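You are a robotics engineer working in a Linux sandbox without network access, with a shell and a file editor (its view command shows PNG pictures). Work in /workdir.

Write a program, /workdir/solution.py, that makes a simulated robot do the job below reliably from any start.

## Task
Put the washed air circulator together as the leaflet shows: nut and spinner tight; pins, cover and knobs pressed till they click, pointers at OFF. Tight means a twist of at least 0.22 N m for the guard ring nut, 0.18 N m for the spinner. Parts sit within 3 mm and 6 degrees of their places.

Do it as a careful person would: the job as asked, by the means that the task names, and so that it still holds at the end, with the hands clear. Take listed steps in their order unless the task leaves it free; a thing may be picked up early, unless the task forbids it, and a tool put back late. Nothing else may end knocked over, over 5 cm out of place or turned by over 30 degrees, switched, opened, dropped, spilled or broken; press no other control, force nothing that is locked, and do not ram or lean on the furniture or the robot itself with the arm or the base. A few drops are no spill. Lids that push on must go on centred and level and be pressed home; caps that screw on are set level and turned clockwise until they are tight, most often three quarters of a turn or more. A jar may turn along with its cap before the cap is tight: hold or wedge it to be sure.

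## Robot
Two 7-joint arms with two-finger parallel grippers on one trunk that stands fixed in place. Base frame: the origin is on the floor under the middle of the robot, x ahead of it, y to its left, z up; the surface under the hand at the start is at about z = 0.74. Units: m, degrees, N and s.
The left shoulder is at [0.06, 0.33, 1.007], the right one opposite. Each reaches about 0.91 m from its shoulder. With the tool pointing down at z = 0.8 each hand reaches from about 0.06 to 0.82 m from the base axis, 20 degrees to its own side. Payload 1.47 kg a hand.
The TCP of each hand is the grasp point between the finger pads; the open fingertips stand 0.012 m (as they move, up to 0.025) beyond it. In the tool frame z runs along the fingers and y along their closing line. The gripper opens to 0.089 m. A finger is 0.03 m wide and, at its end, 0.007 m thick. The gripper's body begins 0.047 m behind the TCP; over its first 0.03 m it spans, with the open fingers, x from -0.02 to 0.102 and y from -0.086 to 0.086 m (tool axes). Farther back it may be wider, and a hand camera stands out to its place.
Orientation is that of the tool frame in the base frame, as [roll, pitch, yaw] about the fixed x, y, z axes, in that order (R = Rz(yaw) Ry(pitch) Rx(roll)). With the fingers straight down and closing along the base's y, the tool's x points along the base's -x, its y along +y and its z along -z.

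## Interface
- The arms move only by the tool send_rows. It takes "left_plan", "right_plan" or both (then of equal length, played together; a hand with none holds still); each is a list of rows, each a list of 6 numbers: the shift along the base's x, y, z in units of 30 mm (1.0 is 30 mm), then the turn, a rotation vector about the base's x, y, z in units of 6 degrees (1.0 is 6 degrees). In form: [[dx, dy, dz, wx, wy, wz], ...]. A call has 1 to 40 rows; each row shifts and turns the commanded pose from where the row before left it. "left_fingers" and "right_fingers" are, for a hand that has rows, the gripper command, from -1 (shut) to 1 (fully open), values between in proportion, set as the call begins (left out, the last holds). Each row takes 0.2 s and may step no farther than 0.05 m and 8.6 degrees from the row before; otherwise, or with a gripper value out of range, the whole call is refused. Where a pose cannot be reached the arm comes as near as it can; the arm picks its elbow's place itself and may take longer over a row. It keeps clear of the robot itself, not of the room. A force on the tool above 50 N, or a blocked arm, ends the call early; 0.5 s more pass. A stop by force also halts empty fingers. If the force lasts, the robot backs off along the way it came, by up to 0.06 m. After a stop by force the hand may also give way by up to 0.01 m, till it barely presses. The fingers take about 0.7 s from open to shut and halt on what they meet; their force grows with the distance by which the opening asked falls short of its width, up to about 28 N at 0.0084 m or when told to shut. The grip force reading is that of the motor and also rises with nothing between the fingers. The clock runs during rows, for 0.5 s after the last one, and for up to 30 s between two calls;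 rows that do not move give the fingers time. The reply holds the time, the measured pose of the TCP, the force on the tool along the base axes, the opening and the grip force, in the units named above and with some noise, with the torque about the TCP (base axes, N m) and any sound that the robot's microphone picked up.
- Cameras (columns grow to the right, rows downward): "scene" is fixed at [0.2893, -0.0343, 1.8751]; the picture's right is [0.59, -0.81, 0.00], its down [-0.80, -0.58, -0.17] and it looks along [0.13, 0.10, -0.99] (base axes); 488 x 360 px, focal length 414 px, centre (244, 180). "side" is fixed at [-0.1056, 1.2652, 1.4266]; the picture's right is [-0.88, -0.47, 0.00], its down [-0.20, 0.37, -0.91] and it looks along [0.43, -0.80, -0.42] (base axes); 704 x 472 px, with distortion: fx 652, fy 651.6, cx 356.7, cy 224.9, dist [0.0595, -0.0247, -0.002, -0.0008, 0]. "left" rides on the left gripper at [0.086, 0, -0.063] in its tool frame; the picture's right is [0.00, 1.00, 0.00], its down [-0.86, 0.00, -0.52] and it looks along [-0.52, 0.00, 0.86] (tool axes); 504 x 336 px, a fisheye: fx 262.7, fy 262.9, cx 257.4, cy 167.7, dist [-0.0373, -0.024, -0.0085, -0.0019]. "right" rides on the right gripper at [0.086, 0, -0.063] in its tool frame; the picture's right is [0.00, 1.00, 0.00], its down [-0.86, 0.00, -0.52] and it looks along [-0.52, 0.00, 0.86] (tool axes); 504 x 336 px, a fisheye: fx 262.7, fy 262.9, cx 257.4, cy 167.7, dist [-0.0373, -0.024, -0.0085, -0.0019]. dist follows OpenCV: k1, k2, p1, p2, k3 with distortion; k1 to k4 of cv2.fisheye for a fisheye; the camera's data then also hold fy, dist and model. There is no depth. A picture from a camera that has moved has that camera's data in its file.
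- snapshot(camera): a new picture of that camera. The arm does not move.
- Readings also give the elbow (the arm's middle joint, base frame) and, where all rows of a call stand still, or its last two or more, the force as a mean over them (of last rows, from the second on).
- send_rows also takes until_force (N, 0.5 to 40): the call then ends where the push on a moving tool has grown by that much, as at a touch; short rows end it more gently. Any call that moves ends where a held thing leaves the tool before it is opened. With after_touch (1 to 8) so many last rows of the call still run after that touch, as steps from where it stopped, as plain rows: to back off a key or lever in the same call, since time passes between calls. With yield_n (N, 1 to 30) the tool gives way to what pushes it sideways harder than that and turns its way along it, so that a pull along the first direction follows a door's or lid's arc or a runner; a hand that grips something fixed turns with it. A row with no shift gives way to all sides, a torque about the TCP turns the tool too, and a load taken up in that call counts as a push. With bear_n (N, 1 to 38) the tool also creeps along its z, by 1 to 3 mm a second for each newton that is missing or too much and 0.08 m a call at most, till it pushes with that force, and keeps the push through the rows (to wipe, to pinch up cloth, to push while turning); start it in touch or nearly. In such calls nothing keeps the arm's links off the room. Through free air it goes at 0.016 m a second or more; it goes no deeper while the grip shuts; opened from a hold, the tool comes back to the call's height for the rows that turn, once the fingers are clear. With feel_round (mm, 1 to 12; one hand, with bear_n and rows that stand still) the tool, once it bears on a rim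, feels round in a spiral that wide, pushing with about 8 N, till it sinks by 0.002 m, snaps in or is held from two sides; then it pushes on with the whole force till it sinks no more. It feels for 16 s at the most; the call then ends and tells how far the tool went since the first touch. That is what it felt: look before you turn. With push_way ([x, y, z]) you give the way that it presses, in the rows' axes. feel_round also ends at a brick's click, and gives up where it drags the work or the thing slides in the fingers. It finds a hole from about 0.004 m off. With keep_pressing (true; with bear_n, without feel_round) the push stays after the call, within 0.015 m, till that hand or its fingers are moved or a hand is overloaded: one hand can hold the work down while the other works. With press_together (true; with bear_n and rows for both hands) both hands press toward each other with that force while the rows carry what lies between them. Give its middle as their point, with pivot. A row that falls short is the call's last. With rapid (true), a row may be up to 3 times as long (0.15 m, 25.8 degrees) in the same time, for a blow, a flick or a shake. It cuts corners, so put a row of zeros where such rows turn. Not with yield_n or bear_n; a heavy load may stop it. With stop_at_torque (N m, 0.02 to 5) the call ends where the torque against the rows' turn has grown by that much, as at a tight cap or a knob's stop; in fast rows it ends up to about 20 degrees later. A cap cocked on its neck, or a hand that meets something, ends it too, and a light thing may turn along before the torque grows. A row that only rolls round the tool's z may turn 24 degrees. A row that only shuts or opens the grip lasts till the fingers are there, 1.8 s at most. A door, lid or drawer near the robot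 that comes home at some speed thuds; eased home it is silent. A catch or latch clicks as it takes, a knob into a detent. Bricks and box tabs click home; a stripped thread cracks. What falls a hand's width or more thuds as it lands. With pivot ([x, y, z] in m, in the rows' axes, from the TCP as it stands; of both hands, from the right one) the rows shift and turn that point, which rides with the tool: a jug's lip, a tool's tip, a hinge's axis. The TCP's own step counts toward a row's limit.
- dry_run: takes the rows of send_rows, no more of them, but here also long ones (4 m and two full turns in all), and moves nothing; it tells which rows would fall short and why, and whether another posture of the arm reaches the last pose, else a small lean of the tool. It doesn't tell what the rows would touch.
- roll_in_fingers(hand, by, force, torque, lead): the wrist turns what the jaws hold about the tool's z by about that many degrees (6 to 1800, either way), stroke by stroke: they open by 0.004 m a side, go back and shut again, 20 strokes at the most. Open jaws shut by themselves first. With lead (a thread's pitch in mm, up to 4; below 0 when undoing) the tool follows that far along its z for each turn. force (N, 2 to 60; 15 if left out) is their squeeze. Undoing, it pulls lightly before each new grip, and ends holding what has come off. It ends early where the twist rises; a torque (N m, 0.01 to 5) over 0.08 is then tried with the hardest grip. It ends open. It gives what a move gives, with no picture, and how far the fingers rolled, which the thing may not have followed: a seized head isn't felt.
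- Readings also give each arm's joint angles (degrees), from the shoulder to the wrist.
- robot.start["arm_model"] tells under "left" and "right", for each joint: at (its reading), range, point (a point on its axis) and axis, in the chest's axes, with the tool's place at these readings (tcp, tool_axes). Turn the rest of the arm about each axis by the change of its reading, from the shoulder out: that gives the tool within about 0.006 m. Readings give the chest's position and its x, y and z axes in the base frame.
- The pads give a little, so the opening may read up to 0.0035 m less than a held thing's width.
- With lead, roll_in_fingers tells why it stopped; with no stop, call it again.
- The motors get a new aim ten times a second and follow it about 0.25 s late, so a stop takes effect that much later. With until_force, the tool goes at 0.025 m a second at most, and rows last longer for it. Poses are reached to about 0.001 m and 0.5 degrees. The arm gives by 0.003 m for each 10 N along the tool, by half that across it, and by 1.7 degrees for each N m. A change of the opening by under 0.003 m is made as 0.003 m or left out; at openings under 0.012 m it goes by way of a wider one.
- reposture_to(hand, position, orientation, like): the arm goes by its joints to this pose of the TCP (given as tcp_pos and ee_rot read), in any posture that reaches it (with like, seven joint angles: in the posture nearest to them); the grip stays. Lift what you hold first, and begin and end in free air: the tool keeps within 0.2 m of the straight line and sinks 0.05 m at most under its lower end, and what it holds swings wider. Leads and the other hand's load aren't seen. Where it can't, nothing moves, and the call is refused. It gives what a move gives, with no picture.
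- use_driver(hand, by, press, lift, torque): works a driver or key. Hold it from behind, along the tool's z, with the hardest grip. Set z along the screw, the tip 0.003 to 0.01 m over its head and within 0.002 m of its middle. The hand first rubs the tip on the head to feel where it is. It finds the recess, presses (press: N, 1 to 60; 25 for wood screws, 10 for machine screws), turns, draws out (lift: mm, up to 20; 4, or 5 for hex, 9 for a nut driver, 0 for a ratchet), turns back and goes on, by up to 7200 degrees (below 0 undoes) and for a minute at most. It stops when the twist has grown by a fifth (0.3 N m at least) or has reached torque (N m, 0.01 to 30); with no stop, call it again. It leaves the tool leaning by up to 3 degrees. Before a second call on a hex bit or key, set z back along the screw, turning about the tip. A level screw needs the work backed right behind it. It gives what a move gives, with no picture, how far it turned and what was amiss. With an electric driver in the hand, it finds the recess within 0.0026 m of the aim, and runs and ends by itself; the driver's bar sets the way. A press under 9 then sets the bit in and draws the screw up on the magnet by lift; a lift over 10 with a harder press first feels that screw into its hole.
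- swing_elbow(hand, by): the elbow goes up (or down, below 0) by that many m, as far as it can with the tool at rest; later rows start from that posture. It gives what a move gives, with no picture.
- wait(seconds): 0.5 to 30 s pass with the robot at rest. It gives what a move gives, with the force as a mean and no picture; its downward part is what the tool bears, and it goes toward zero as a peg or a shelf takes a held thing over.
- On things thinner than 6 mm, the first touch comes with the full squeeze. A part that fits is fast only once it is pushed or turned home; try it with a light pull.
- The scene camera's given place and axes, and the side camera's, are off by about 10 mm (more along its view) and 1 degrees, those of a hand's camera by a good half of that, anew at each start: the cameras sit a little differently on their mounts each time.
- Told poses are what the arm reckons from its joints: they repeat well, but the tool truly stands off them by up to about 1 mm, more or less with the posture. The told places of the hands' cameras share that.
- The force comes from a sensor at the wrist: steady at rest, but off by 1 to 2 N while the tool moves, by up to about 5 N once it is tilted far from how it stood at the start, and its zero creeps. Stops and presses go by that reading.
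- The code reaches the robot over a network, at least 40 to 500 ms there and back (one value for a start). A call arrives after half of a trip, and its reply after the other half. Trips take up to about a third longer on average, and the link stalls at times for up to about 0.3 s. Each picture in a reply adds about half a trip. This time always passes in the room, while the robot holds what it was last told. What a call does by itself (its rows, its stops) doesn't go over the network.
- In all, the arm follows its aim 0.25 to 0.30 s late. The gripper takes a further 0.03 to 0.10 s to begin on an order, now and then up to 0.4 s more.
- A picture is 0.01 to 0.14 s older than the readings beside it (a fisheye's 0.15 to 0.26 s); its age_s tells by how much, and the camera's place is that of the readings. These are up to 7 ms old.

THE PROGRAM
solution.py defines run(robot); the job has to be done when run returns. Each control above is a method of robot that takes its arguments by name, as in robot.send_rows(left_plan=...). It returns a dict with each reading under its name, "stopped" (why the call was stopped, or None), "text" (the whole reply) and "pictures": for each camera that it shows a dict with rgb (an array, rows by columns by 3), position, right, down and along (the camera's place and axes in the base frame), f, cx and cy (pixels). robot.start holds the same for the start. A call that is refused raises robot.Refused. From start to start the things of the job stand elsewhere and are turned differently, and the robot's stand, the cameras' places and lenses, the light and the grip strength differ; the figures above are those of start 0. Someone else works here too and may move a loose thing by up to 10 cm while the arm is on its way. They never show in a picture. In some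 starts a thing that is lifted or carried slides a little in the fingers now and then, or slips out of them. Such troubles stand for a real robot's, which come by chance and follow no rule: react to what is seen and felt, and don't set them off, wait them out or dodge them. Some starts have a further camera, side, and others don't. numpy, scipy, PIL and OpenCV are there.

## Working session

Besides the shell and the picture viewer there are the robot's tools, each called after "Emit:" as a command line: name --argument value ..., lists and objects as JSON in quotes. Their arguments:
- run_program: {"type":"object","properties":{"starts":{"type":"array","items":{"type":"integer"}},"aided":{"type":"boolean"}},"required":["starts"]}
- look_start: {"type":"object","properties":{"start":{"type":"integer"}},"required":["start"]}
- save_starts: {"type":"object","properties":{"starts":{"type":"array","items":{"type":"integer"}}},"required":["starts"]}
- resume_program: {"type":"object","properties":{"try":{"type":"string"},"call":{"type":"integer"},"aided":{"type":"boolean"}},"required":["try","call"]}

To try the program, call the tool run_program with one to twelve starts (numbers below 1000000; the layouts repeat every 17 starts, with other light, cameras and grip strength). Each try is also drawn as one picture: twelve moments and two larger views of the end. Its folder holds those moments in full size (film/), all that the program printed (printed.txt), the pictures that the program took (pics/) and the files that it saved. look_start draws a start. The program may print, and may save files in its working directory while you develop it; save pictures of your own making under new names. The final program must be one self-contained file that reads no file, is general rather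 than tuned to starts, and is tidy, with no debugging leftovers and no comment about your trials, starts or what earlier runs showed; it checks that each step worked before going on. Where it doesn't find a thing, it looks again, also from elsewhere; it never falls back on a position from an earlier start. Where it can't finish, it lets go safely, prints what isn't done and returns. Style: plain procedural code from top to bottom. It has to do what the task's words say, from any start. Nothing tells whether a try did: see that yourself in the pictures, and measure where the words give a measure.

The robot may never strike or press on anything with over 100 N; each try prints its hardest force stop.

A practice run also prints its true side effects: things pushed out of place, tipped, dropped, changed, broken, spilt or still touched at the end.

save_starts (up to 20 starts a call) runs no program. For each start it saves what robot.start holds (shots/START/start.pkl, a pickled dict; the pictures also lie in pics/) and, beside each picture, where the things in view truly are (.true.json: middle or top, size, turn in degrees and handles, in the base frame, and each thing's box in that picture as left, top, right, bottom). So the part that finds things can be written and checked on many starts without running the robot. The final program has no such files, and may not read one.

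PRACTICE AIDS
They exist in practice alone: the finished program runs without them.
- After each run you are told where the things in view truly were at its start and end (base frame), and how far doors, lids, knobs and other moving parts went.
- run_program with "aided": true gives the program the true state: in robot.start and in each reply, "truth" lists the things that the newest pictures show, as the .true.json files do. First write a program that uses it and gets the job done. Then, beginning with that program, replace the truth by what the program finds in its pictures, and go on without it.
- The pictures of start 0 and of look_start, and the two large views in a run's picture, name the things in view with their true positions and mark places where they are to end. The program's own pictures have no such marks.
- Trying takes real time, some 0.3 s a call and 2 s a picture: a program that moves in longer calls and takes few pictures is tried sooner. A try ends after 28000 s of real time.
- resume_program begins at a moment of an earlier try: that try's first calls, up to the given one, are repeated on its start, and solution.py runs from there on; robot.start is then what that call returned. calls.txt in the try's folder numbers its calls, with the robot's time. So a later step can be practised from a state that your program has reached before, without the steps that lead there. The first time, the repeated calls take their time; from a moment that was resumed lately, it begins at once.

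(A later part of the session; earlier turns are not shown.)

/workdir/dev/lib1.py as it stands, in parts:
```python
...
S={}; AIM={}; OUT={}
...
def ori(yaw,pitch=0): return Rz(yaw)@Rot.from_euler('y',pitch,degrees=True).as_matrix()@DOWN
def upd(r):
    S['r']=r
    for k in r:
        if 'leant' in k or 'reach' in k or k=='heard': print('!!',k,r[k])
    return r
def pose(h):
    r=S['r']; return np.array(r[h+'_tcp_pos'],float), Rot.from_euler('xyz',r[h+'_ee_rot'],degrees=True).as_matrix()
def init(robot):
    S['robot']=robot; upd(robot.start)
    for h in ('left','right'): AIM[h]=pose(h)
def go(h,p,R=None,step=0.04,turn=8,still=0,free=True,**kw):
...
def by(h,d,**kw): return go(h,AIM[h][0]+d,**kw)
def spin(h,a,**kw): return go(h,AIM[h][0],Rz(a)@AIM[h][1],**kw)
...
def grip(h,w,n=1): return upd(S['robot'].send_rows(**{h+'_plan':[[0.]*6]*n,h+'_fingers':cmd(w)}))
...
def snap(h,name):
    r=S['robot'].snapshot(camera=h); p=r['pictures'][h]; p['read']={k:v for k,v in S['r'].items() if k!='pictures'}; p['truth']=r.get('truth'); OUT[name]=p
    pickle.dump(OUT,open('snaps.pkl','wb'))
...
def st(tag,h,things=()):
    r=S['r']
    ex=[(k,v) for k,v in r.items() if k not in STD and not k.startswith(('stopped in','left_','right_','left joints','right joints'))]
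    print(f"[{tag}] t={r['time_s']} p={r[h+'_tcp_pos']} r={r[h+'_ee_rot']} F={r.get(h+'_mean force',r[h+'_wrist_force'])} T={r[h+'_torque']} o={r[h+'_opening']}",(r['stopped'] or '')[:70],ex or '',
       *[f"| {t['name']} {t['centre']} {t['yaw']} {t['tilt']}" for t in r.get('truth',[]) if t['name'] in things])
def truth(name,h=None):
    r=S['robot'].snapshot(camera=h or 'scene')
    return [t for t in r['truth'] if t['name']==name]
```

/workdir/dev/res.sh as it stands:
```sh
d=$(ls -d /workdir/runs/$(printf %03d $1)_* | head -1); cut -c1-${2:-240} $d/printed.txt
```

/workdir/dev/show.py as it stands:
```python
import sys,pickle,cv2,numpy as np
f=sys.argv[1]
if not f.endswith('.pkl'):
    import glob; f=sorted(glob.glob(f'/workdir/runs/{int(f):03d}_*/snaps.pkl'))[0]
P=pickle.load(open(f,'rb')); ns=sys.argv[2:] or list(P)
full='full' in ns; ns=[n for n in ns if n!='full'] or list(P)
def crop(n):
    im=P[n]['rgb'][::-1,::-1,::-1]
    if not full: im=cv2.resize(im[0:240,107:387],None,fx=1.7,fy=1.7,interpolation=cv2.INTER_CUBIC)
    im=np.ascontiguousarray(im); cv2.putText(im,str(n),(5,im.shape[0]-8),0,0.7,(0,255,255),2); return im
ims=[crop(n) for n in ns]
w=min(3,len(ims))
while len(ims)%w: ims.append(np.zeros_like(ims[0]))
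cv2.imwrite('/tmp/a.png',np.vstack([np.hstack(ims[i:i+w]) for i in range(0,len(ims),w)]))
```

View /tmp/a.png

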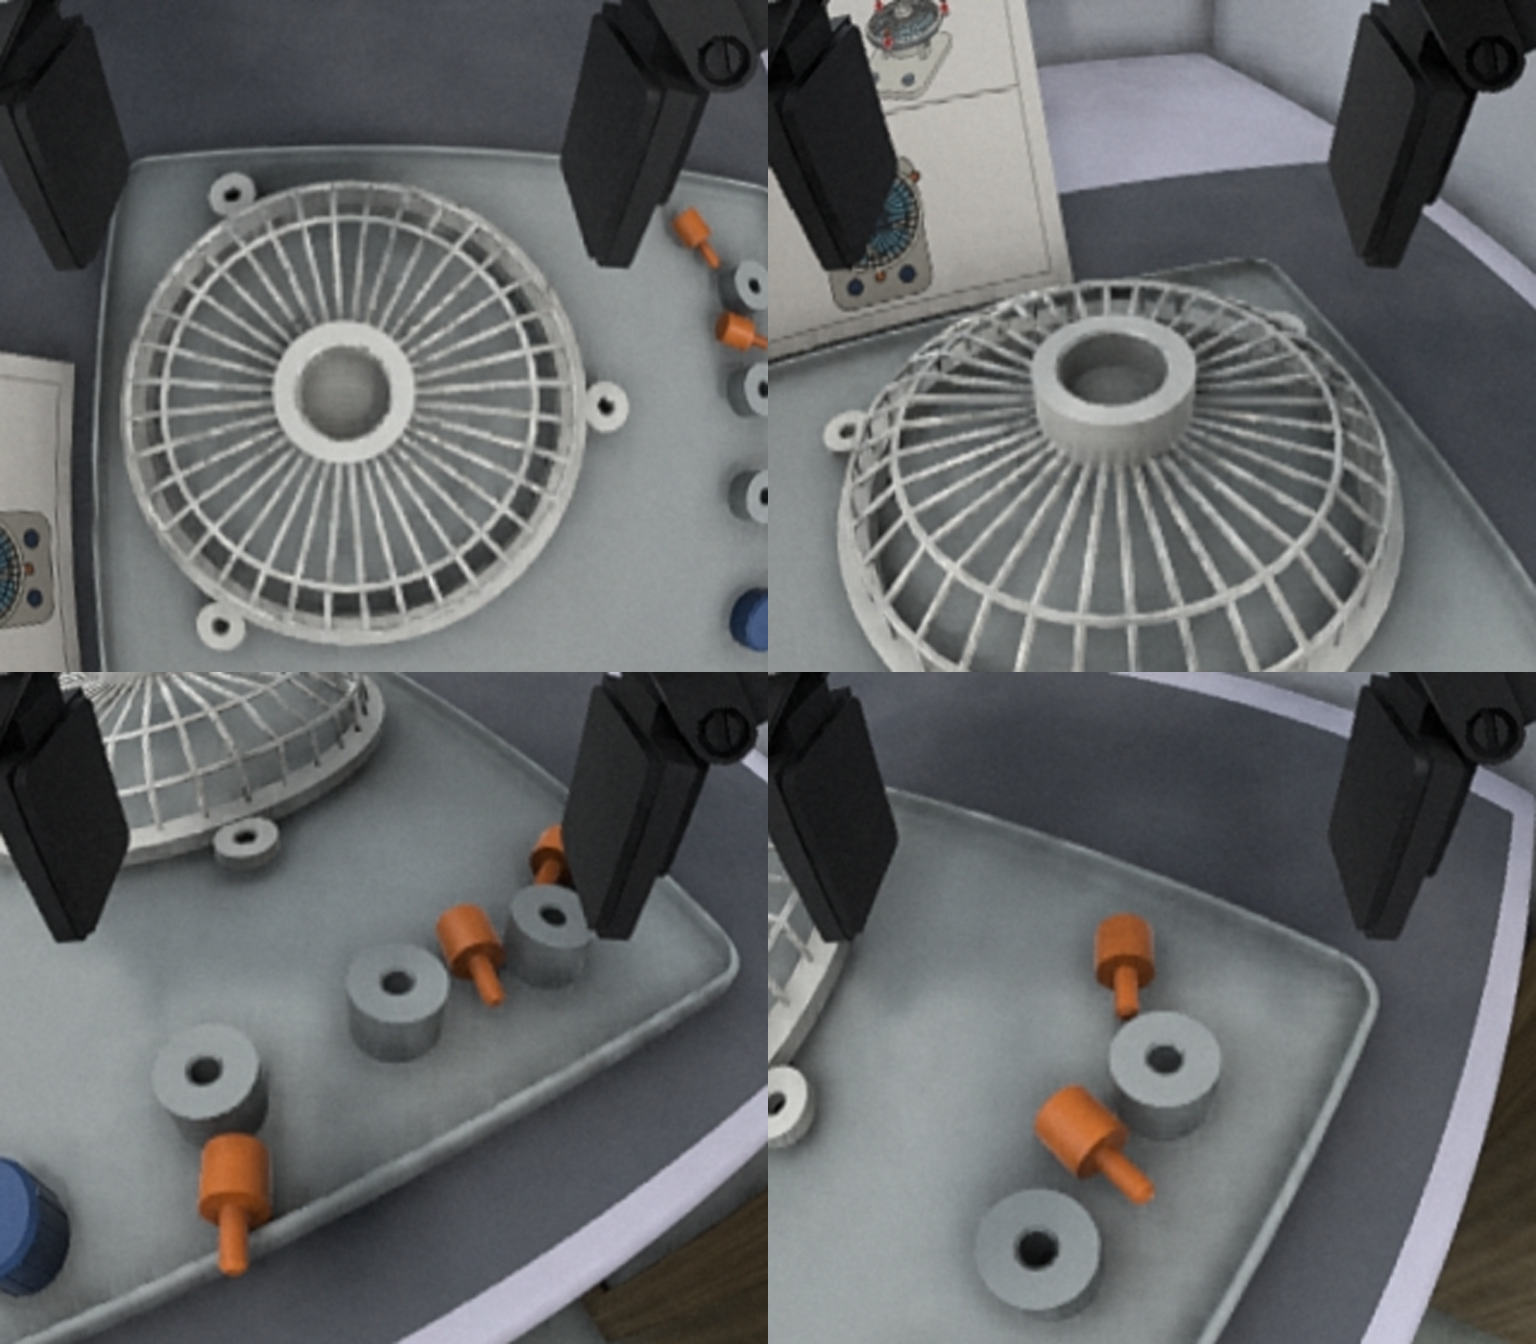

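View /tmp/b.png

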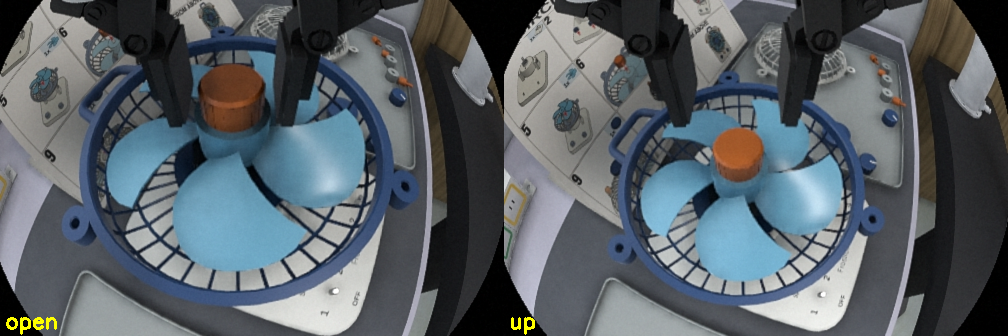

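```bash
cd /workdir; cat dev/lib1.py > solution.py; cat >> solution.py <<'E'
def run(robot):
    init(robot); h='right'; K=('front guard','rear guard')
    r=upd(robot.wait(seconds=0.5)); AIM[h]=pose(h); AIM['left']=pose('left')
    by(h,[0,0,0.04]); 
    upd(robot.send_rows(right_plan=[[0,0,0,0,0,248.8/12/6]]*12)); AIM[h]=pose(h)
    go(h,[0.49,0.139,0.99],ori(-10,-20),still=2); grip(h,0.0888); snap(h,'rearlugs')
    go(h,[0.492,-0.203,1.0],ori(-20)); grip(h,0.056); go(h,[0.492,-0.203,0.85],still=2); snap(h,'pre')
    c=truth(K[0],h)[0]['centre']; print(c); go(h,[c[0]+0.009,c[1],0.813],step=0.005,until_force=4); st('at',h,K)
    grip(h,0); st('grip',h,K); snap(h,'grip'); z=pose(h)[0][2]-0.744
    by(h,[0,0,0.2]); go(h,[0.4707,0.138,0.93+z],ori(-22)); go(h,[0.4707,0.138,0.891+z],step=0.01,still=2); st('over',h,K); snap(h,'over')
    go(h,[0.4707,0.138,0.87+z],step=0.002,until_force=3); st('touch',h,K); snap(h,'touch')
    by(h,[0,0,0],still=3); st('rest',h,K)
    for d in (0.001,0.001,0.001,-0.003,-0.001,-0.001,-0.001,0.003):
        by(h,[0,d,0],still=3,free=False); st('side',h,K)
    for a in (2,2,-4,-2,-2,4):
        spin(h,a,still=3,free=False); st('turn',h,K)
    grip(h,0.056); st('open',h,K); snap(h,'open'); AIM[h]=pose(h); by(h,[0,0,0.05],still=2); grip(h,0.0888); snap(h,'up')
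    go(h,[0.42,0.13,0.97],ori(0,-10),still=2); snap(h,'lug0')
    go(h,[0.50,0.06,0.97],ori(-10,0),still=2); snap(h,'lug1')
    go(h,[0.45,-0.2,0.97],ori(-90)); go(h,[0.34,-0.27,0.82],ori(-90),still=2); snap(h,'pins1')
    go(h,[0.36,-0.22,0.82],ori(-180),still=2); snap(h,'pins2'); st('pins',h,('locking pin',))
E
```

```text
(no output)
```

Emit:
resume_program --try "014_start0" --call 193 --aided true

```text
start 0: the program ran to its end; ended at 557 s after 49 calls; force stops 0; side effects: none; picture: runs/015_start0/film.png
truly, at the start (base frame, m): fan body middle [0.445, 0.14, 0.82], turned -90.0 degrees; rear guard middle [0.477, 0.487, 0.764], turned -90.0 degrees; fan impeller middle [0.369, 0.341, 0.757], turned -90.0 degrees; front guard middle [0.483, -0.203, 0.771], turned -90.0 degrees; guard ring nut middle [0.545, -0.03, 0.751], turned -90.0 degrees; spinner middle [0.463, -0.045, 0.753], turned -95.0 degrees; centre cover middle [0.398, -0.03, 0.753], turned -90.0 degrees; locking pin middle [0.293, -0.158, 0.753], turned 59.0 degrees; locking pin middle [0.322, -0.234, 0.751], turned -13.0 degrees; locking pin middle [0.342, -0.276, 0.751], turned -55.0 degrees; control knob middle [0.346, 0.0, 0.752], turned -90.0 degrees; control knob middle [0.312, -0.109, 0.752], turned -136.0 degrees; guard tray middle [0.44, -0.145, 0.75], turned -90.0 degrees; fan leaflet middle [0.705, -0.01, 0.873], turned -90.0 degrees; blade tray middle [0.44, 0.425, 0.746], turned -90.0 degrees
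truly, at the end (base frame, m): fan body middle [0.446, 0.138, 0.82], turned -91.0 degrees; rear guard middle [0.475, 0.138, 0.86], turned -92.0 degrees; fan impeller middle [0.474, 0.137, 0.877], turned -121.0 degrees; front guard middle [0.483, -0.203, 0.771], turned -90.0 degrees; guard ring nut middle [0.471, 0.138, 0.85], turned -75.0 degrees; spinner middle [0.471, 0.138, 0.899], turned -83.0 degrees; centre cover middle [0.398, -0.03, 0.753], turned -90.0 degrees; locking pin middle [0.293, -0.158, 0.753], turned 59.0 degrees; locking pin middle [0.323, -0.232, 0.751], turned 70.0 degrees; locking pin middle [0.344, -0.275, 0.751], turned 29.0 degrees; control knob middle [0.346, 0.0, 0.752], turned -90.0 degrees; control knob middle [0.312, -0.109, 0.752], turned -136.0 degrees; guard tray middle [0.44, -0.145, 0.75], turned -90.0 degrees; blade tray middle [0.44, 0.425, 0.746], turned -90.0 degrees; fan leaflet middle [0.705, -0.01, 0.873], turned -90.0 degrees
8, 161.4] F=[-0.17, 0.05, 0.42] T=[-0.04, -0.03, 0.02] o=0.0  [('hardest press of base, trunk or arm so far', '55 N')] | rear guard [0.475, 0.138, 0.86] -92.0 0 | front guard [0.483, -0.203, 0.771] -90.0 0
[turn] t=530.5 p=[0.4707, 0.1388, 1.0933] r=[179.7, 1.8, 163.4] F=[-0.36, 0.04, 0.51] T=[0.01, -0.06, 0.02] o=0.0  [('hardest press of base, trunk or arm so far', '55 N')] | rear guard [0.475, 0.138, 0.86] -92.0 0 | front guard [0.483, -0.203, 0.771] -90.0 0
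[turn] t=532.2 p=[0.4707, 0.1387, 1.0933] r=[179.7, 1.8, 159.6] F=[-0.29, -0.09, 0.66] T=[0.0, -0.05, 0.03] o=0.0  [('hardest press of base, trunk or arm so far', '55 N')] | rear guard [0.475, 0.138, 0.86] -92.0 0 | front guard [0.483, -0.203, 0.771] -90.0 0
[turn] t=533.9 p=[0.4707, 0.1387, 1.0933] r=[179.7, 1.8, 157.4] F=[-0.26, -0.14, 0.57] T=[0.02, -0.03, 0.02] o=0.0  [('hardest press of base, trunk or arm so far', '55 N')] | rear guard [0.475, 0.138, 0.86] -92.0 0 | front guard [0.483, -0.203, 0.771] -90.0 0
[turn] t=535.6 p=[0.4707, 0.1388, 1.0933] r=[179.7, 1.8, 155.7] F=[-0.21, 0.02, 0.46] T=[-0.01, -0.04, 0.01] o=0.0  [('hardest press of base, trunk or arm so far', '55 N')] | rear guard [0.475, 0.138, 0.86] -92.0 0 | front guard [0.483, -0.203, 0.771] -90.0 0
[turn] t=537.3 p=[0.4708, 0.1387, 1.0931] r=[179.7, 1.8, 159.5] F=[-0.11, 0.19, 0.36] T=[-0.05, -0.02, 0.01] o=0.0  [('hardest press of base, trunk or arm so far', '55 N')] | rear guard [0.475, 0.138, 0.86] -92.0 0 | front guard [0.483, -0.203, 0.771] -90.0 0
[open] t=538.8 p=[0.4709, 0.1386, 1.0931] r=[179.7, 1.8, 159.4] F=[-0.1, 0.21, 0.32] T=[-0.05, -0.02, 0.02] o=0.056  [('hardest press of base, trunk or arm so far', '55 N')] | rear guard [0.475, 0.138, 0.86] -92.0 0 | front guard [0.483, -0.203, 0.771] -90.0 0
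!! right hand out of reach, approached as far as the arm can row 1 (row 1: the arm is stretched; short by 0.005 m and 0.0 degrees)
!! the right upper arm leant on something, up to 37 N 
!! the right upper arm leant on something, up to 39 N 
!! the right upper arm leant on something, up to 21 N 
[pins] t=556.2 p=[0.4604, -0.0767, 0.9548] r=[-179.9, 0.5, 124.4] F=[-0.1, 0.0, 0.6] T=[0.0, -0.03, 0.01] o=0.0888 stopped in row 3 (right hand): the arm was blocked (upper arm on somet [('the right upper arm leant on something, up to 21 N', ''), ('hardest press of base, trunk or arm so far', '55 N')] | locking pin [0.293, -0.158, 0.753] 59.0 103 | locking pin [0.323, -0.232, 0.751] 70.0 91 | locking pin [0.344, -0.275, 0.751] 29.0 91
```

```bash
cd /workdir; sh dev/res.sh 15 230; python dev/show.py 15 full; tail -2 runs/015*/calls.txt
```

```text
!! right hand out of reach, approached as far as the arm can row 8 (row 8: joint 7 at its end (1 is at the shoulder); short by 0.0 m and 21.0 degrees)
!! the right upper arm leant on something, up to 45 N 
!! the right upper arm leant on something, up to 38 N 
[0.483, -0.203, 0.771]
!! the right upper arm leant on something, up to 55 N 
[at] t=498.1 p=[0.4844, -0.0703, 0.968] r=[-179.7, 8.6, 165.6] F=[-0.3, -0.3, 0.8] T=[0.05, -0.03, 0.03] o=0.056 stopped in row 6 (right hand): the arm was blocked (upper arm on somet [('the right upper arm leant on something, up 
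[grip] t=499.8 p=[0.4844, -0.0702, 0.9679] r=[-179.6, 8.7, 165.6] F=[-0.24, -0.26, 0.83] T=[0.04, -0.01, 0.03] o=0.0  [('hardest press of base, trunk or arm so far', '55 N')] | rear guard [0.475, 0.138, 0.86] -92.0 0 | front guard
!! right hand out of reach, approached as far as the arm can row 5 (row 5: the arm is stretched; short by 0.01 m and 0.0 degrees)
[over] t=507.3 p=[0.4702, 0.1365, 1.1158] r=[179.7, 1.8, 159.4] F=[-0.15, -0.03, 0.46] T=[0.0, -0.01, 0.02] o=0.0  [('hardest press of base, trunk or arm so far', '55 N')] | rear guard [0.475, 0.138, 0.86] -92.0 0 | front guard [0
[touch] t=511.0 p=[0.4703, 0.1391, 1.0936] r=[179.7, 1.7, 159.4] F=[-0.5, -0.2, 0.3] T=[0.04, -0.08, 0.01] o=0.0  [('hardest press of base, trunk or arm so far', '55 N')] | rear guard [0.475, 0.138, 0.86] -92.0 0 | front guard [0.
[rest] t=513.3 p=[0.4702, 0.1393, 1.0936] r=[179.7, 1.8, 159.4] F=[-0.2, -0.2, 0.49] T=[0.01, -0.05, 0.01] o=0.0  [('hardest press of base, trunk or arm so far', '55 N')] | rear guard [0.475, 0.138, 0.86] -92.0 0 | front guard [0.
[side] t=515.0 p=[0.4702, 0.1393, 1.0936] r=[179.7, 1.8, 159.4] F=[-0.19, -0.21, 0.49] T=[0.03, -0.03, 0.02] o=0.0  [('hardest press of base, trunk or arm so far', '55 N')] | rear guard [0.475, 0.138, 0.86] -92.0 0 | front guard [
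[side] t=516.8 p=[0.4705, 0.1407, 1.0936] r=[179.7, 1.8, 159.4] F=[-0.11, -0.19, 0.23] T=[0.02, -0.02, 0.02] o=0.0  [('hardest press of base, trunk or arm so far', '55 N')] | rear guard [0.475, 0.138, 0.86] -92.0 0 | front guard [
[side] t=518.5 p=[0.4708, 0.1419, 1.0935] r=[179.7, 1.8, 159.4] F=[-0.39, 0.05, 0.35] T=[0.0, -0.06, 0.02] o=0.0  [('hardest press of base, trunk or arm so far', '55 N')] | rear guard [0.475, 0.138, 0.86] -92.0 0 | front guard [0.
[side] t=520.2 p=[0.4704, 0.1393, 1.0935] r=[179.7, 1.8, 159.4] F=[-0.27, -0.1, 0.43] T=[0.03, -0.03, 0.03] o=0.0  [('hardest press of base, trunk or arm so far', '55 N')] | rear guard [0.475, 0.138, 0.86] -92.0 0 | front guard [0
[side] t=521.9 p=[0.471, 0.1385, 1.0936] r=[179.7, 1.8, 159.4] F=[-0.34, -0.04, 0.49] T=[-0.01, -0.05, 0.03] o=0.0  [('hardest press of base, trunk or arm so far', '55 N')] | rear guard [0.475, 0.138, 0.86] -92.0 0 | front guard [
[side] t=523.7 p=[0.4708, 0.137, 1.0935] r=[179.7, 1.8, 159.4] F=[-0.02, -0.19, 0.77] T=[0.02, 0.0, 0.02] o=0.0  [('hardest press of base, trunk or arm so far', '55 N')] | rear guard [0.475, 0.138, 0.86] -92.0 0 | front guard [0.4
[side] t=525.4 p=[0.4704, 0.1357, 1.0934] r=[179.7, 1.8, 159.4] F=[-0.01, -0.07, 0.63] T=[-0.02, -0.02, 0.01] o=0.0  [('hardest press of base, trunk or arm so far', '55 N')] | rear guard [0.475, 0.138, 0.86] -92.0 0 | front guard 
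[side] t=527.1 p=[0.4708, 0.1385, 1.0935] r=[179.7, 1.8, 159.4] F=[-0.33, -0.04, 0.51] T=[0.01, -0.05, 0.03] o=0.0  [('hardest press of base, trunk or arm so far', '55 N')] | rear guard [0.475, 0.138, 0.86] -92.0 0 | front guard [
[turn] t=528.8 p=[0.4708, 0.1385, 1.0934] r=[179.7, 1.8, 161.4] F=[-0.17, 0.05, 0.42] T=[-0.04, -0.03, 0.02] o=0.0  [('hardest press of base, trunk or arm so far', '55 N')] | rear guard [0.475, 0.138, 0.86] -92.0 0 | front guard [
[turn] t=530.5 p=[0.4707, 0.1388, 1.0933] r=[179.7, 1.8, 163.4] F=[-0.36, 0.04, 0.51] T=[0.01, -0.06, 0.02] o=0.0  [('hardest press of base, trunk or arm so far', '55 N')] | rear guard [0.475, 0.138, 0.86] -92.0 0 | front guard [0
[turn] t=532.2 p=[0.4707, 0.1387, 1.0933] r=[179.7, 1.8, 159.6] F=[-0.29, -0.09, 0.66] T=[0.0, -0.05, 0.03] o=0.0  [('hardest press of base, trunk or arm so far', '55 N')] | rear guard [0.475, 0.138, 0.86] -92.0 0 | front guard [0
[turn] t=533.9 p=[0.4707, 0.1387, 1.0933] r=[179.7, 1.8, 157.4] F=[-0.26, -0.14, 0.57] T=[0.02, -0.03, 0.02] o=0.0  [('hardest press of base, trunk or arm so far', '55 N')] | rear guard [0.475, 0.138, 0.86] -92.0 0 | front guard [
[turn] t=535.6 p=[0.4707, 0.1388, 1.0933] r=[179.7, 1.8, 155.7] F=[-0.21, 0.02, 0.46] T=[-0.01, -0.04, 0.01] o=0.0  [('hardest press of base, trunk or arm so far', '55 N')] | rear guard [0.475, 0.138, 0.86] -92.0 0 | front guard [
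[turn] t=537.3 p=[0.4708, 0.1387, 1.0931] r=[179.7, 1.8, 159.5] F=[-0.11, 0.19, 0.36] T=[-0.05, -0.02, 0.01] o=0.0  [('hardest press of base, trunk or arm so far', '55 N')] | rear guard [0.475, 0.138, 0.86] -92.0 0 | front guard [
[open] t=538.8 p=[0.4709, 0.1386, 1.0931] r=[179.7, 1.8, 159.4] F=[-0.1, 0.21, 0.32] T=[-0.05, -0.02, 0.02] o=0.056  [('hardest press of base, trunk or arm so far', '55 N')] | rear guard [0.475, 0.138, 0.86] -92.0 0 | front guard 
!! right hand out of reach, approached as far as the arm can row 1 (row 1: the arm is stretched; short by 0.005 m and 0.0 degrees)
!! the right upper arm leant on something, up to 37 N 
!! the right upper arm leant on something, up to 39 N 
!! the right upper arm leant on something, up to 21 N 
[pins] t=556.2 p=[0.4604, -0.0767, 0.9548] r=[-179.9, 0.5, 124.4] F=[-0.1, 0.0, 0.6] T=[0.0, -0.03, 0.01] o=0.0888 stopped in row 3 (right hand): the arm was blocked (upper arm on somet [('the right upper arm leant on something, u
241 556.2 s send_rows
242 556.5 s snapshot
```

View /tmp/a.png

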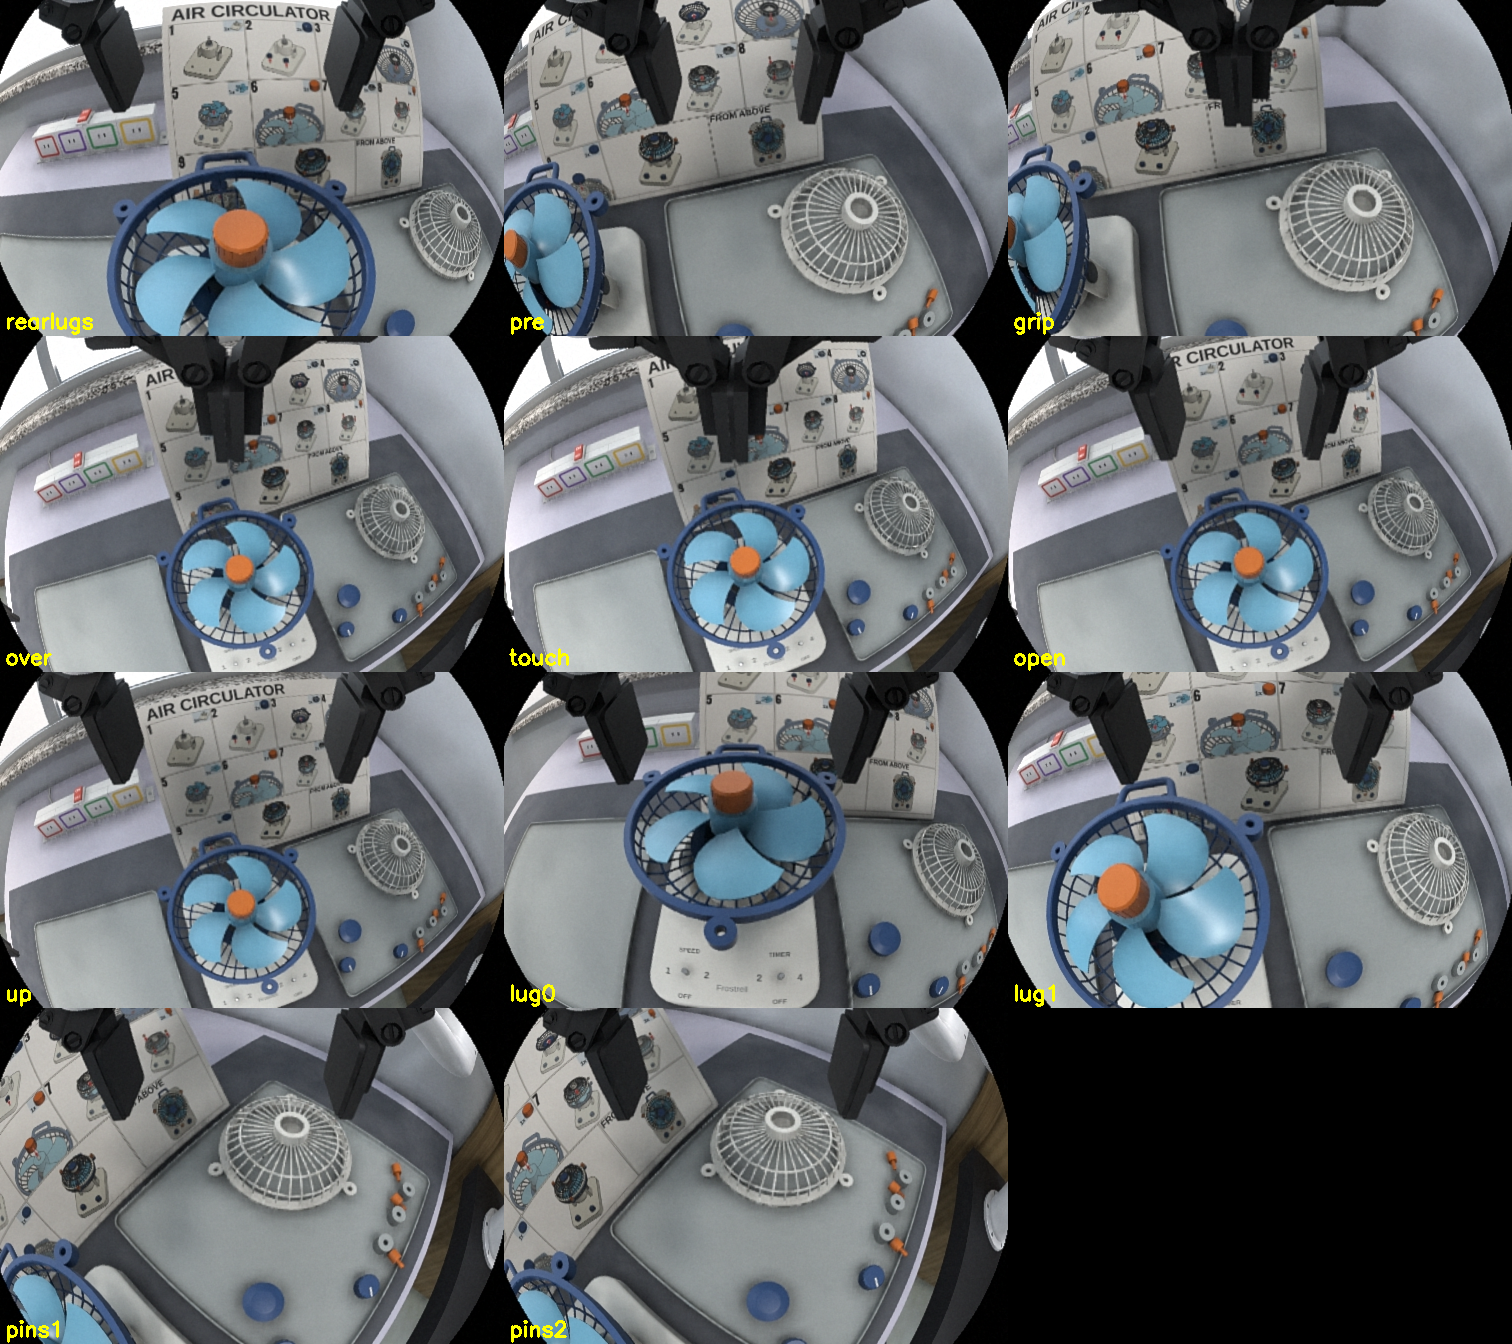

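```bash
cd /workdir; python - <<'E'
s=open('solution.py').read()
s=s.replace("[[0,0,0,0,0,248.8/12/6]]*12","[[0,0,0,0,0,58/4/6]]*4")
s=s.replace("def upd(r):\n    S['r']=r\n","def upd(r):\n    S['r']=r\n    if any('leant' in k for k in r): raise SystemError(r['text'])\n")
open('solution.py','w').write(s)
s=open('dev/lib1.py').read()
s=s.replace("def upd(r):\n    S['r']=r\n","def upd(r):\n    S['r']=r\n    if any('leant' in k for k in r): raise SystemError(r['text'])\n")
open('dev/lib1.py','w').write(s)
E
```

```text
(no output)
```

Emit:
resume_program --try "014_start0" --call 193 --aided true

```text
start 0: the program ran to its end; ended at 555 s after 49 calls; force stops 0; side effects: none; picture: runs/016_start0/film.png
truly, at the start (base frame, m): fan body middle [0.445, 0.14, 0.82], turned -90.0 degrees; rear guard middle [0.477, 0.487, 0.764], turned -90.0 degrees; fan impeller middle [0.369, 0.341, 0.757], turned -90.0 degrees; front guard middle [0.483, -0.203, 0.771], turned -90.0 degrees; guard ring nut middle [0.545, -0.03, 0.751], turned -90.0 degrees; spinner middle [0.463, -0.045, 0.753], turned -95.0 degrees; centre cover middle [0.398, -0.03, 0.753], turned -90.0 degrees; locking pin middle [0.293, -0.158, 0.753], turned 59.0 degrees; locking pin middle [0.322, -0.234, 0.751], turned -13.0 degrees; locking pin middle [0.342, -0.276, 0.751], turned -55.0 degrees; control knob middle [0.346, 0.0, 0.752], turned -90.0 degrees; control knob middle [0.312, -0.109, 0.752], turned -136.0 degrees; guard tray middle [0.44, -0.145, 0.75], turned -90.0 degrees; fan leaflet middle [0.705, -0.01, 0.873], turned -90.0 degrees; blade tray middle [0.44, 0.425, 0.746], turned -90.0 degrees
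truly, at the end (base frame, m): fan body middle [0.446, 0.138, 0.82], turned -91.0 degrees; rear guard middle [0.475, 0.138, 0.86], turned -92.0 degrees; fan impeller middle [0.474, 0.137, 0.877], turned -121.0 degrees; front guard middle [0.462, 0.139, 0.903], turned -93.0 degrees; spinner middle [0.471, 0.138, 0.899], turned -83.0 degrees; centre cover middle [0.398, -0.03, 0.753], turned -90.0 degrees; locking pin middle [0.293, -0.158, 0.753], turned 59.0 degrees; locking pin middle [0.323, -0.232, 0.751], turned 70.0 degrees; locking pin middle [0.344, -0.275, 0.751], turned 29.0 degrees; control knob middle [0.346, 0.0, 0.752], turned -90.0 degrees; control knob middle [0.312, -0.109, 0.752], turned -136.0 degrees; guard tray middle [0.44, -0.145, 0.75], turned -90.0 degrees; blade tray middle [0.44, 0.425, 0.746], turned -90.0 degrees; fan leaflet middle [0.705, -0.01, 0.873], turned -90.0 degrees
e] t=518.0 p=[0.4697, 0.1373, 0.9452] r=[179.7, 0.3, 158.2] F=[-0.16, 0.19, -0.03] T=[-0.06, 0.0, 0.02] o=0.0412   | rear guard [0.475, 0.138, 0.86] -92.0 0 | front guard [0.462, 0.137, 0.903] -92.0 0
[side] t=519.8 p=[0.4698, 0.1372, 0.9454] r=[179.7, 0.2, 158.1] F=[-0.62, 1.4, 0.12] T=[0.05, 0.0, 0.0] o=0.0412   | rear guard [0.475, 0.138, 0.86] -92.0 0 | front guard [0.462, 0.137, 0.903] -92.0 0
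[side] t=521.4 p=[0.47, 0.1366, 0.9457] r=[179.4, -0.1, 157.9] F=[0.17, 3.39, 0.28] T=[0.17, -0.08, 0.12] o=0.0412   | rear guard [0.475, 0.138, 0.86] -92.0 0 | front guard [0.462, 0.137, 0.904] -92.0 0
[side] t=523.2 p=[0.4701, 0.1383, 0.9449] r=[179.8, 0.0, 157.7] F=[-0.29, 0.0, 0.73] T=[0.0, -0.1, 0.01] o=0.0412   | rear guard [0.475, 0.138, 0.86] -92.0 0 | front guard [0.462, 0.139, 0.903] -92.0 0
[turn] t=524.9 p=[0.4701, 0.1385, 0.9449] r=[179.8, 0.0, 159.9] F=[-0.31, -0.09, 0.41] T=[0.03, -0.06, 0.01] o=0.0412   | rear guard [0.475, 0.138, 0.86] -92.0 0 | front guard [0.462, 0.138, 0.903] -90.0 0
[turn] t=526.6 p=[0.47, 0.1386, 0.9449] r=[179.8, 0.0, 161.9] F=[-0.38, -0.14, 0.44] T=[0.03, -0.05, 0.02] o=0.0412   | rear guard [0.475, 0.138, 0.86] -92.0 0 | front guard [0.462, 0.138, 0.903] -88.0 0
[turn] t=528.3 p=[0.4703, 0.1384, 0.9448] r=[179.8, 0.0, 157.9] F=[-0.19, 0.12, 0.45] T=[-0.02, -0.06, 0.02] o=0.0412   | rear guard [0.475, 0.138, 0.86] -92.0 0 | front guard [0.462, 0.139, 0.903] -93.0 0
[turn] t=530.0 p=[0.4702, 0.1384, 0.9448] r=[179.8, 0.0, 155.7] F=[-0.16, -0.05, 0.37] T=[0.03, -0.03, 0.03] o=0.0412   | rear guard [0.475, 0.138, 0.86] -92.0 0 | front guard [0.462, 0.139, 0.903] -95.0 0
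[turn] t=531.8 p=[0.4703, 0.1384, 0.9448] r=[179.8, 0.0, 154.0] F=[-0.19, -0.12, 0.56] T=[-0.06, 0.0, 0.02] o=0.0412   | rear guard [0.475, 0.138, 0.86] -92.0 0 | front guard [0.462, 0.139, 0.903] -97.0 0
[turn] t=533.6 p=[0.4702, 0.1384, 0.9448] r=[179.8, 0.0, 157.8] F=[-0.22, -0.1, 0.49] T=[0.0, -0.04, 0.02] o=0.0412   | rear guard [0.475, 0.138, 0.86] -92.0 0 | front guard [0.462, 0.139, 0.903] -93.0 0
[open] t=534.9 p=[0.4703, 0.1384, 0.9448] r=[179.8, 0.0, 157.7] F=[-0.14, -0.06, 0.51] T=[0.02, -0.02, 0.02] o=0.0564   | rear guard [0.475, 0.138, 0.86] -92.0 0 | front guard [0.462, 0.139, 0.903] -93.0 0
[pins] t=553.9 p=[0.3599, -0.219, 0.8204] r=[-180.0, 0.2, 0.4] F=[-0.04, -0.01, 0.32] T=[-0.02, -0.05, 0.01] o=0.0884   | locking pin [0.293, -0.158, 0.753] 59.0 103 | locking pin [0.323, -0.232, 0.751] 70.0 91 | locking pin [0.344, -0.275, 0.751] 29.0 91
```

```bash
cd /workdir; sh dev/res.sh 16 230 | head -12; python dev/show.py 16 full; tail -2 runs/016*/calls.txt
```

```text
[0.483, -0.203, 0.771]
[at] t=494.2 p=[0.4914, -0.2024, 0.8129] r=[179.7, -0.1, 159.8] F=[-0.3, -0.1, 0.2] T=[0.02, -0.04, 0.02] o=0.056   | rear guard [0.475, 0.138, 0.86] -92.0 0 | front guard [0.483, -0.203, 0.771] -90.0 0
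[grip] t=496.3 p=[0.4913, -0.2023, 0.813] r=[179.7, -0.1, 159.8] F=[-0.27, -0.04, 0.58] T=[0.04, -0.04, 0.04] o=0.0412   | rear guard [0.475, 0.138, 0.86] -92.0 0 | front guard [0.483, -0.203, 0.771] -90.0 0
[over] t=503.6 p=[0.4699, 0.1382, 0.9594] r=[179.8, 0.2, 158.1] F=[-0.08, -0.03, -0.28] T=[-0.01, -0.02, 0.03] o=0.0412   | rear guard [0.475, 0.138, 0.86] -92.0 0 | front guard [0.462, 0.138, 0.917] -92.0 0
[touch] t=507.1 p=[0.4703, 0.1385, 0.945] r=[179.8, 0.2, 158.2] F=[0.2, 0.2, 0.5] T=[-0.07, 0.04, 0.02] o=0.0412 stopped in row 11 (right hand): the force on the tool changed by as mu  | rear guard [0.475, 0.138, 0.86] -92.0 0 | f
[rest] t=509.3 p=[0.4703, 0.1385, 0.945] r=[179.8, 0.3, 158.2] F=[0.01, 0.12, 0.59] T=[0.01, -0.02, 0.02] o=0.0412   | rear guard [0.475, 0.138, 0.86] -92.0 0 | front guard [0.462, 0.139, 0.903] -92.0 0
[side] t=511.1 p=[0.4696, 0.1395, 0.9448] r=[179.8, 0.3, 158.2] F=[0.02, 0.04, 0.44] T=[0.01, -0.02, 0.01] o=0.0412   | rear guard [0.475, 0.138, 0.86] -92.0 0 | front guard [0.462, 0.139, 0.903] -92.0 0
[side] t=513.0 p=[0.4701, 0.14, 0.945] r=[179.9, 0.3, 158.2] F=[-0.99, -2.35, 1.34] T=[-0.05, -0.04, 0.05] o=0.0412   | rear guard [0.475, 0.138, 0.86] -92.0 0 | front guard [0.462, 0.14, 0.903] -92.0 0
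[side] t=514.6 p=[0.4701, 0.14, 0.945] r=[179.9, 0.3, 158.2] F=[-1.04, -2.57, 1.36] T=[-0.05, -0.03, 0.05] o=0.0412   | rear guard [0.475, 0.138, 0.86] -92.0 0 | front guard [0.462, 0.14, 0.903] -92.0 0
[side] t=516.3 p=[0.4697, 0.1387, 0.9451] r=[179.8, 0.2, 158.2] F=[-0.12, -0.31, 0.08] T=[0.06, -0.03, 0.03] o=0.0412   | rear guard [0.475, 0.138, 0.86] -92.0 0 | front guard [0.462, 0.139, 0.903] -92.0 0
[side] t=518.0 p=[0.4697, 0.1373, 0.9452] r=[179.7, 0.3, 158.2] F=[-0.16, 0.19, -0.03] T=[-0.06, 0.0, 0.02] o=0.0412   | rear guard [0.475, 0.138, 0.86] -92.0 0 | front guard [0.462, 0.137, 0.903] -92.0 0
[side] t=519.8 p=[0.4698, 0.1372, 0.9454] r=[179.7, 0.2, 158.1] F=[-0.62, 1.4, 0.12] T=[0.05, 0.0, 0.0] o=0.0412   | rear guard [0.475, 0.138, 0.86] -92.0 0 | front guard [0.462, 0.137, 0.903] -92.0 0
241 553.9 s send_rows
242 554.2 s snapshot
```

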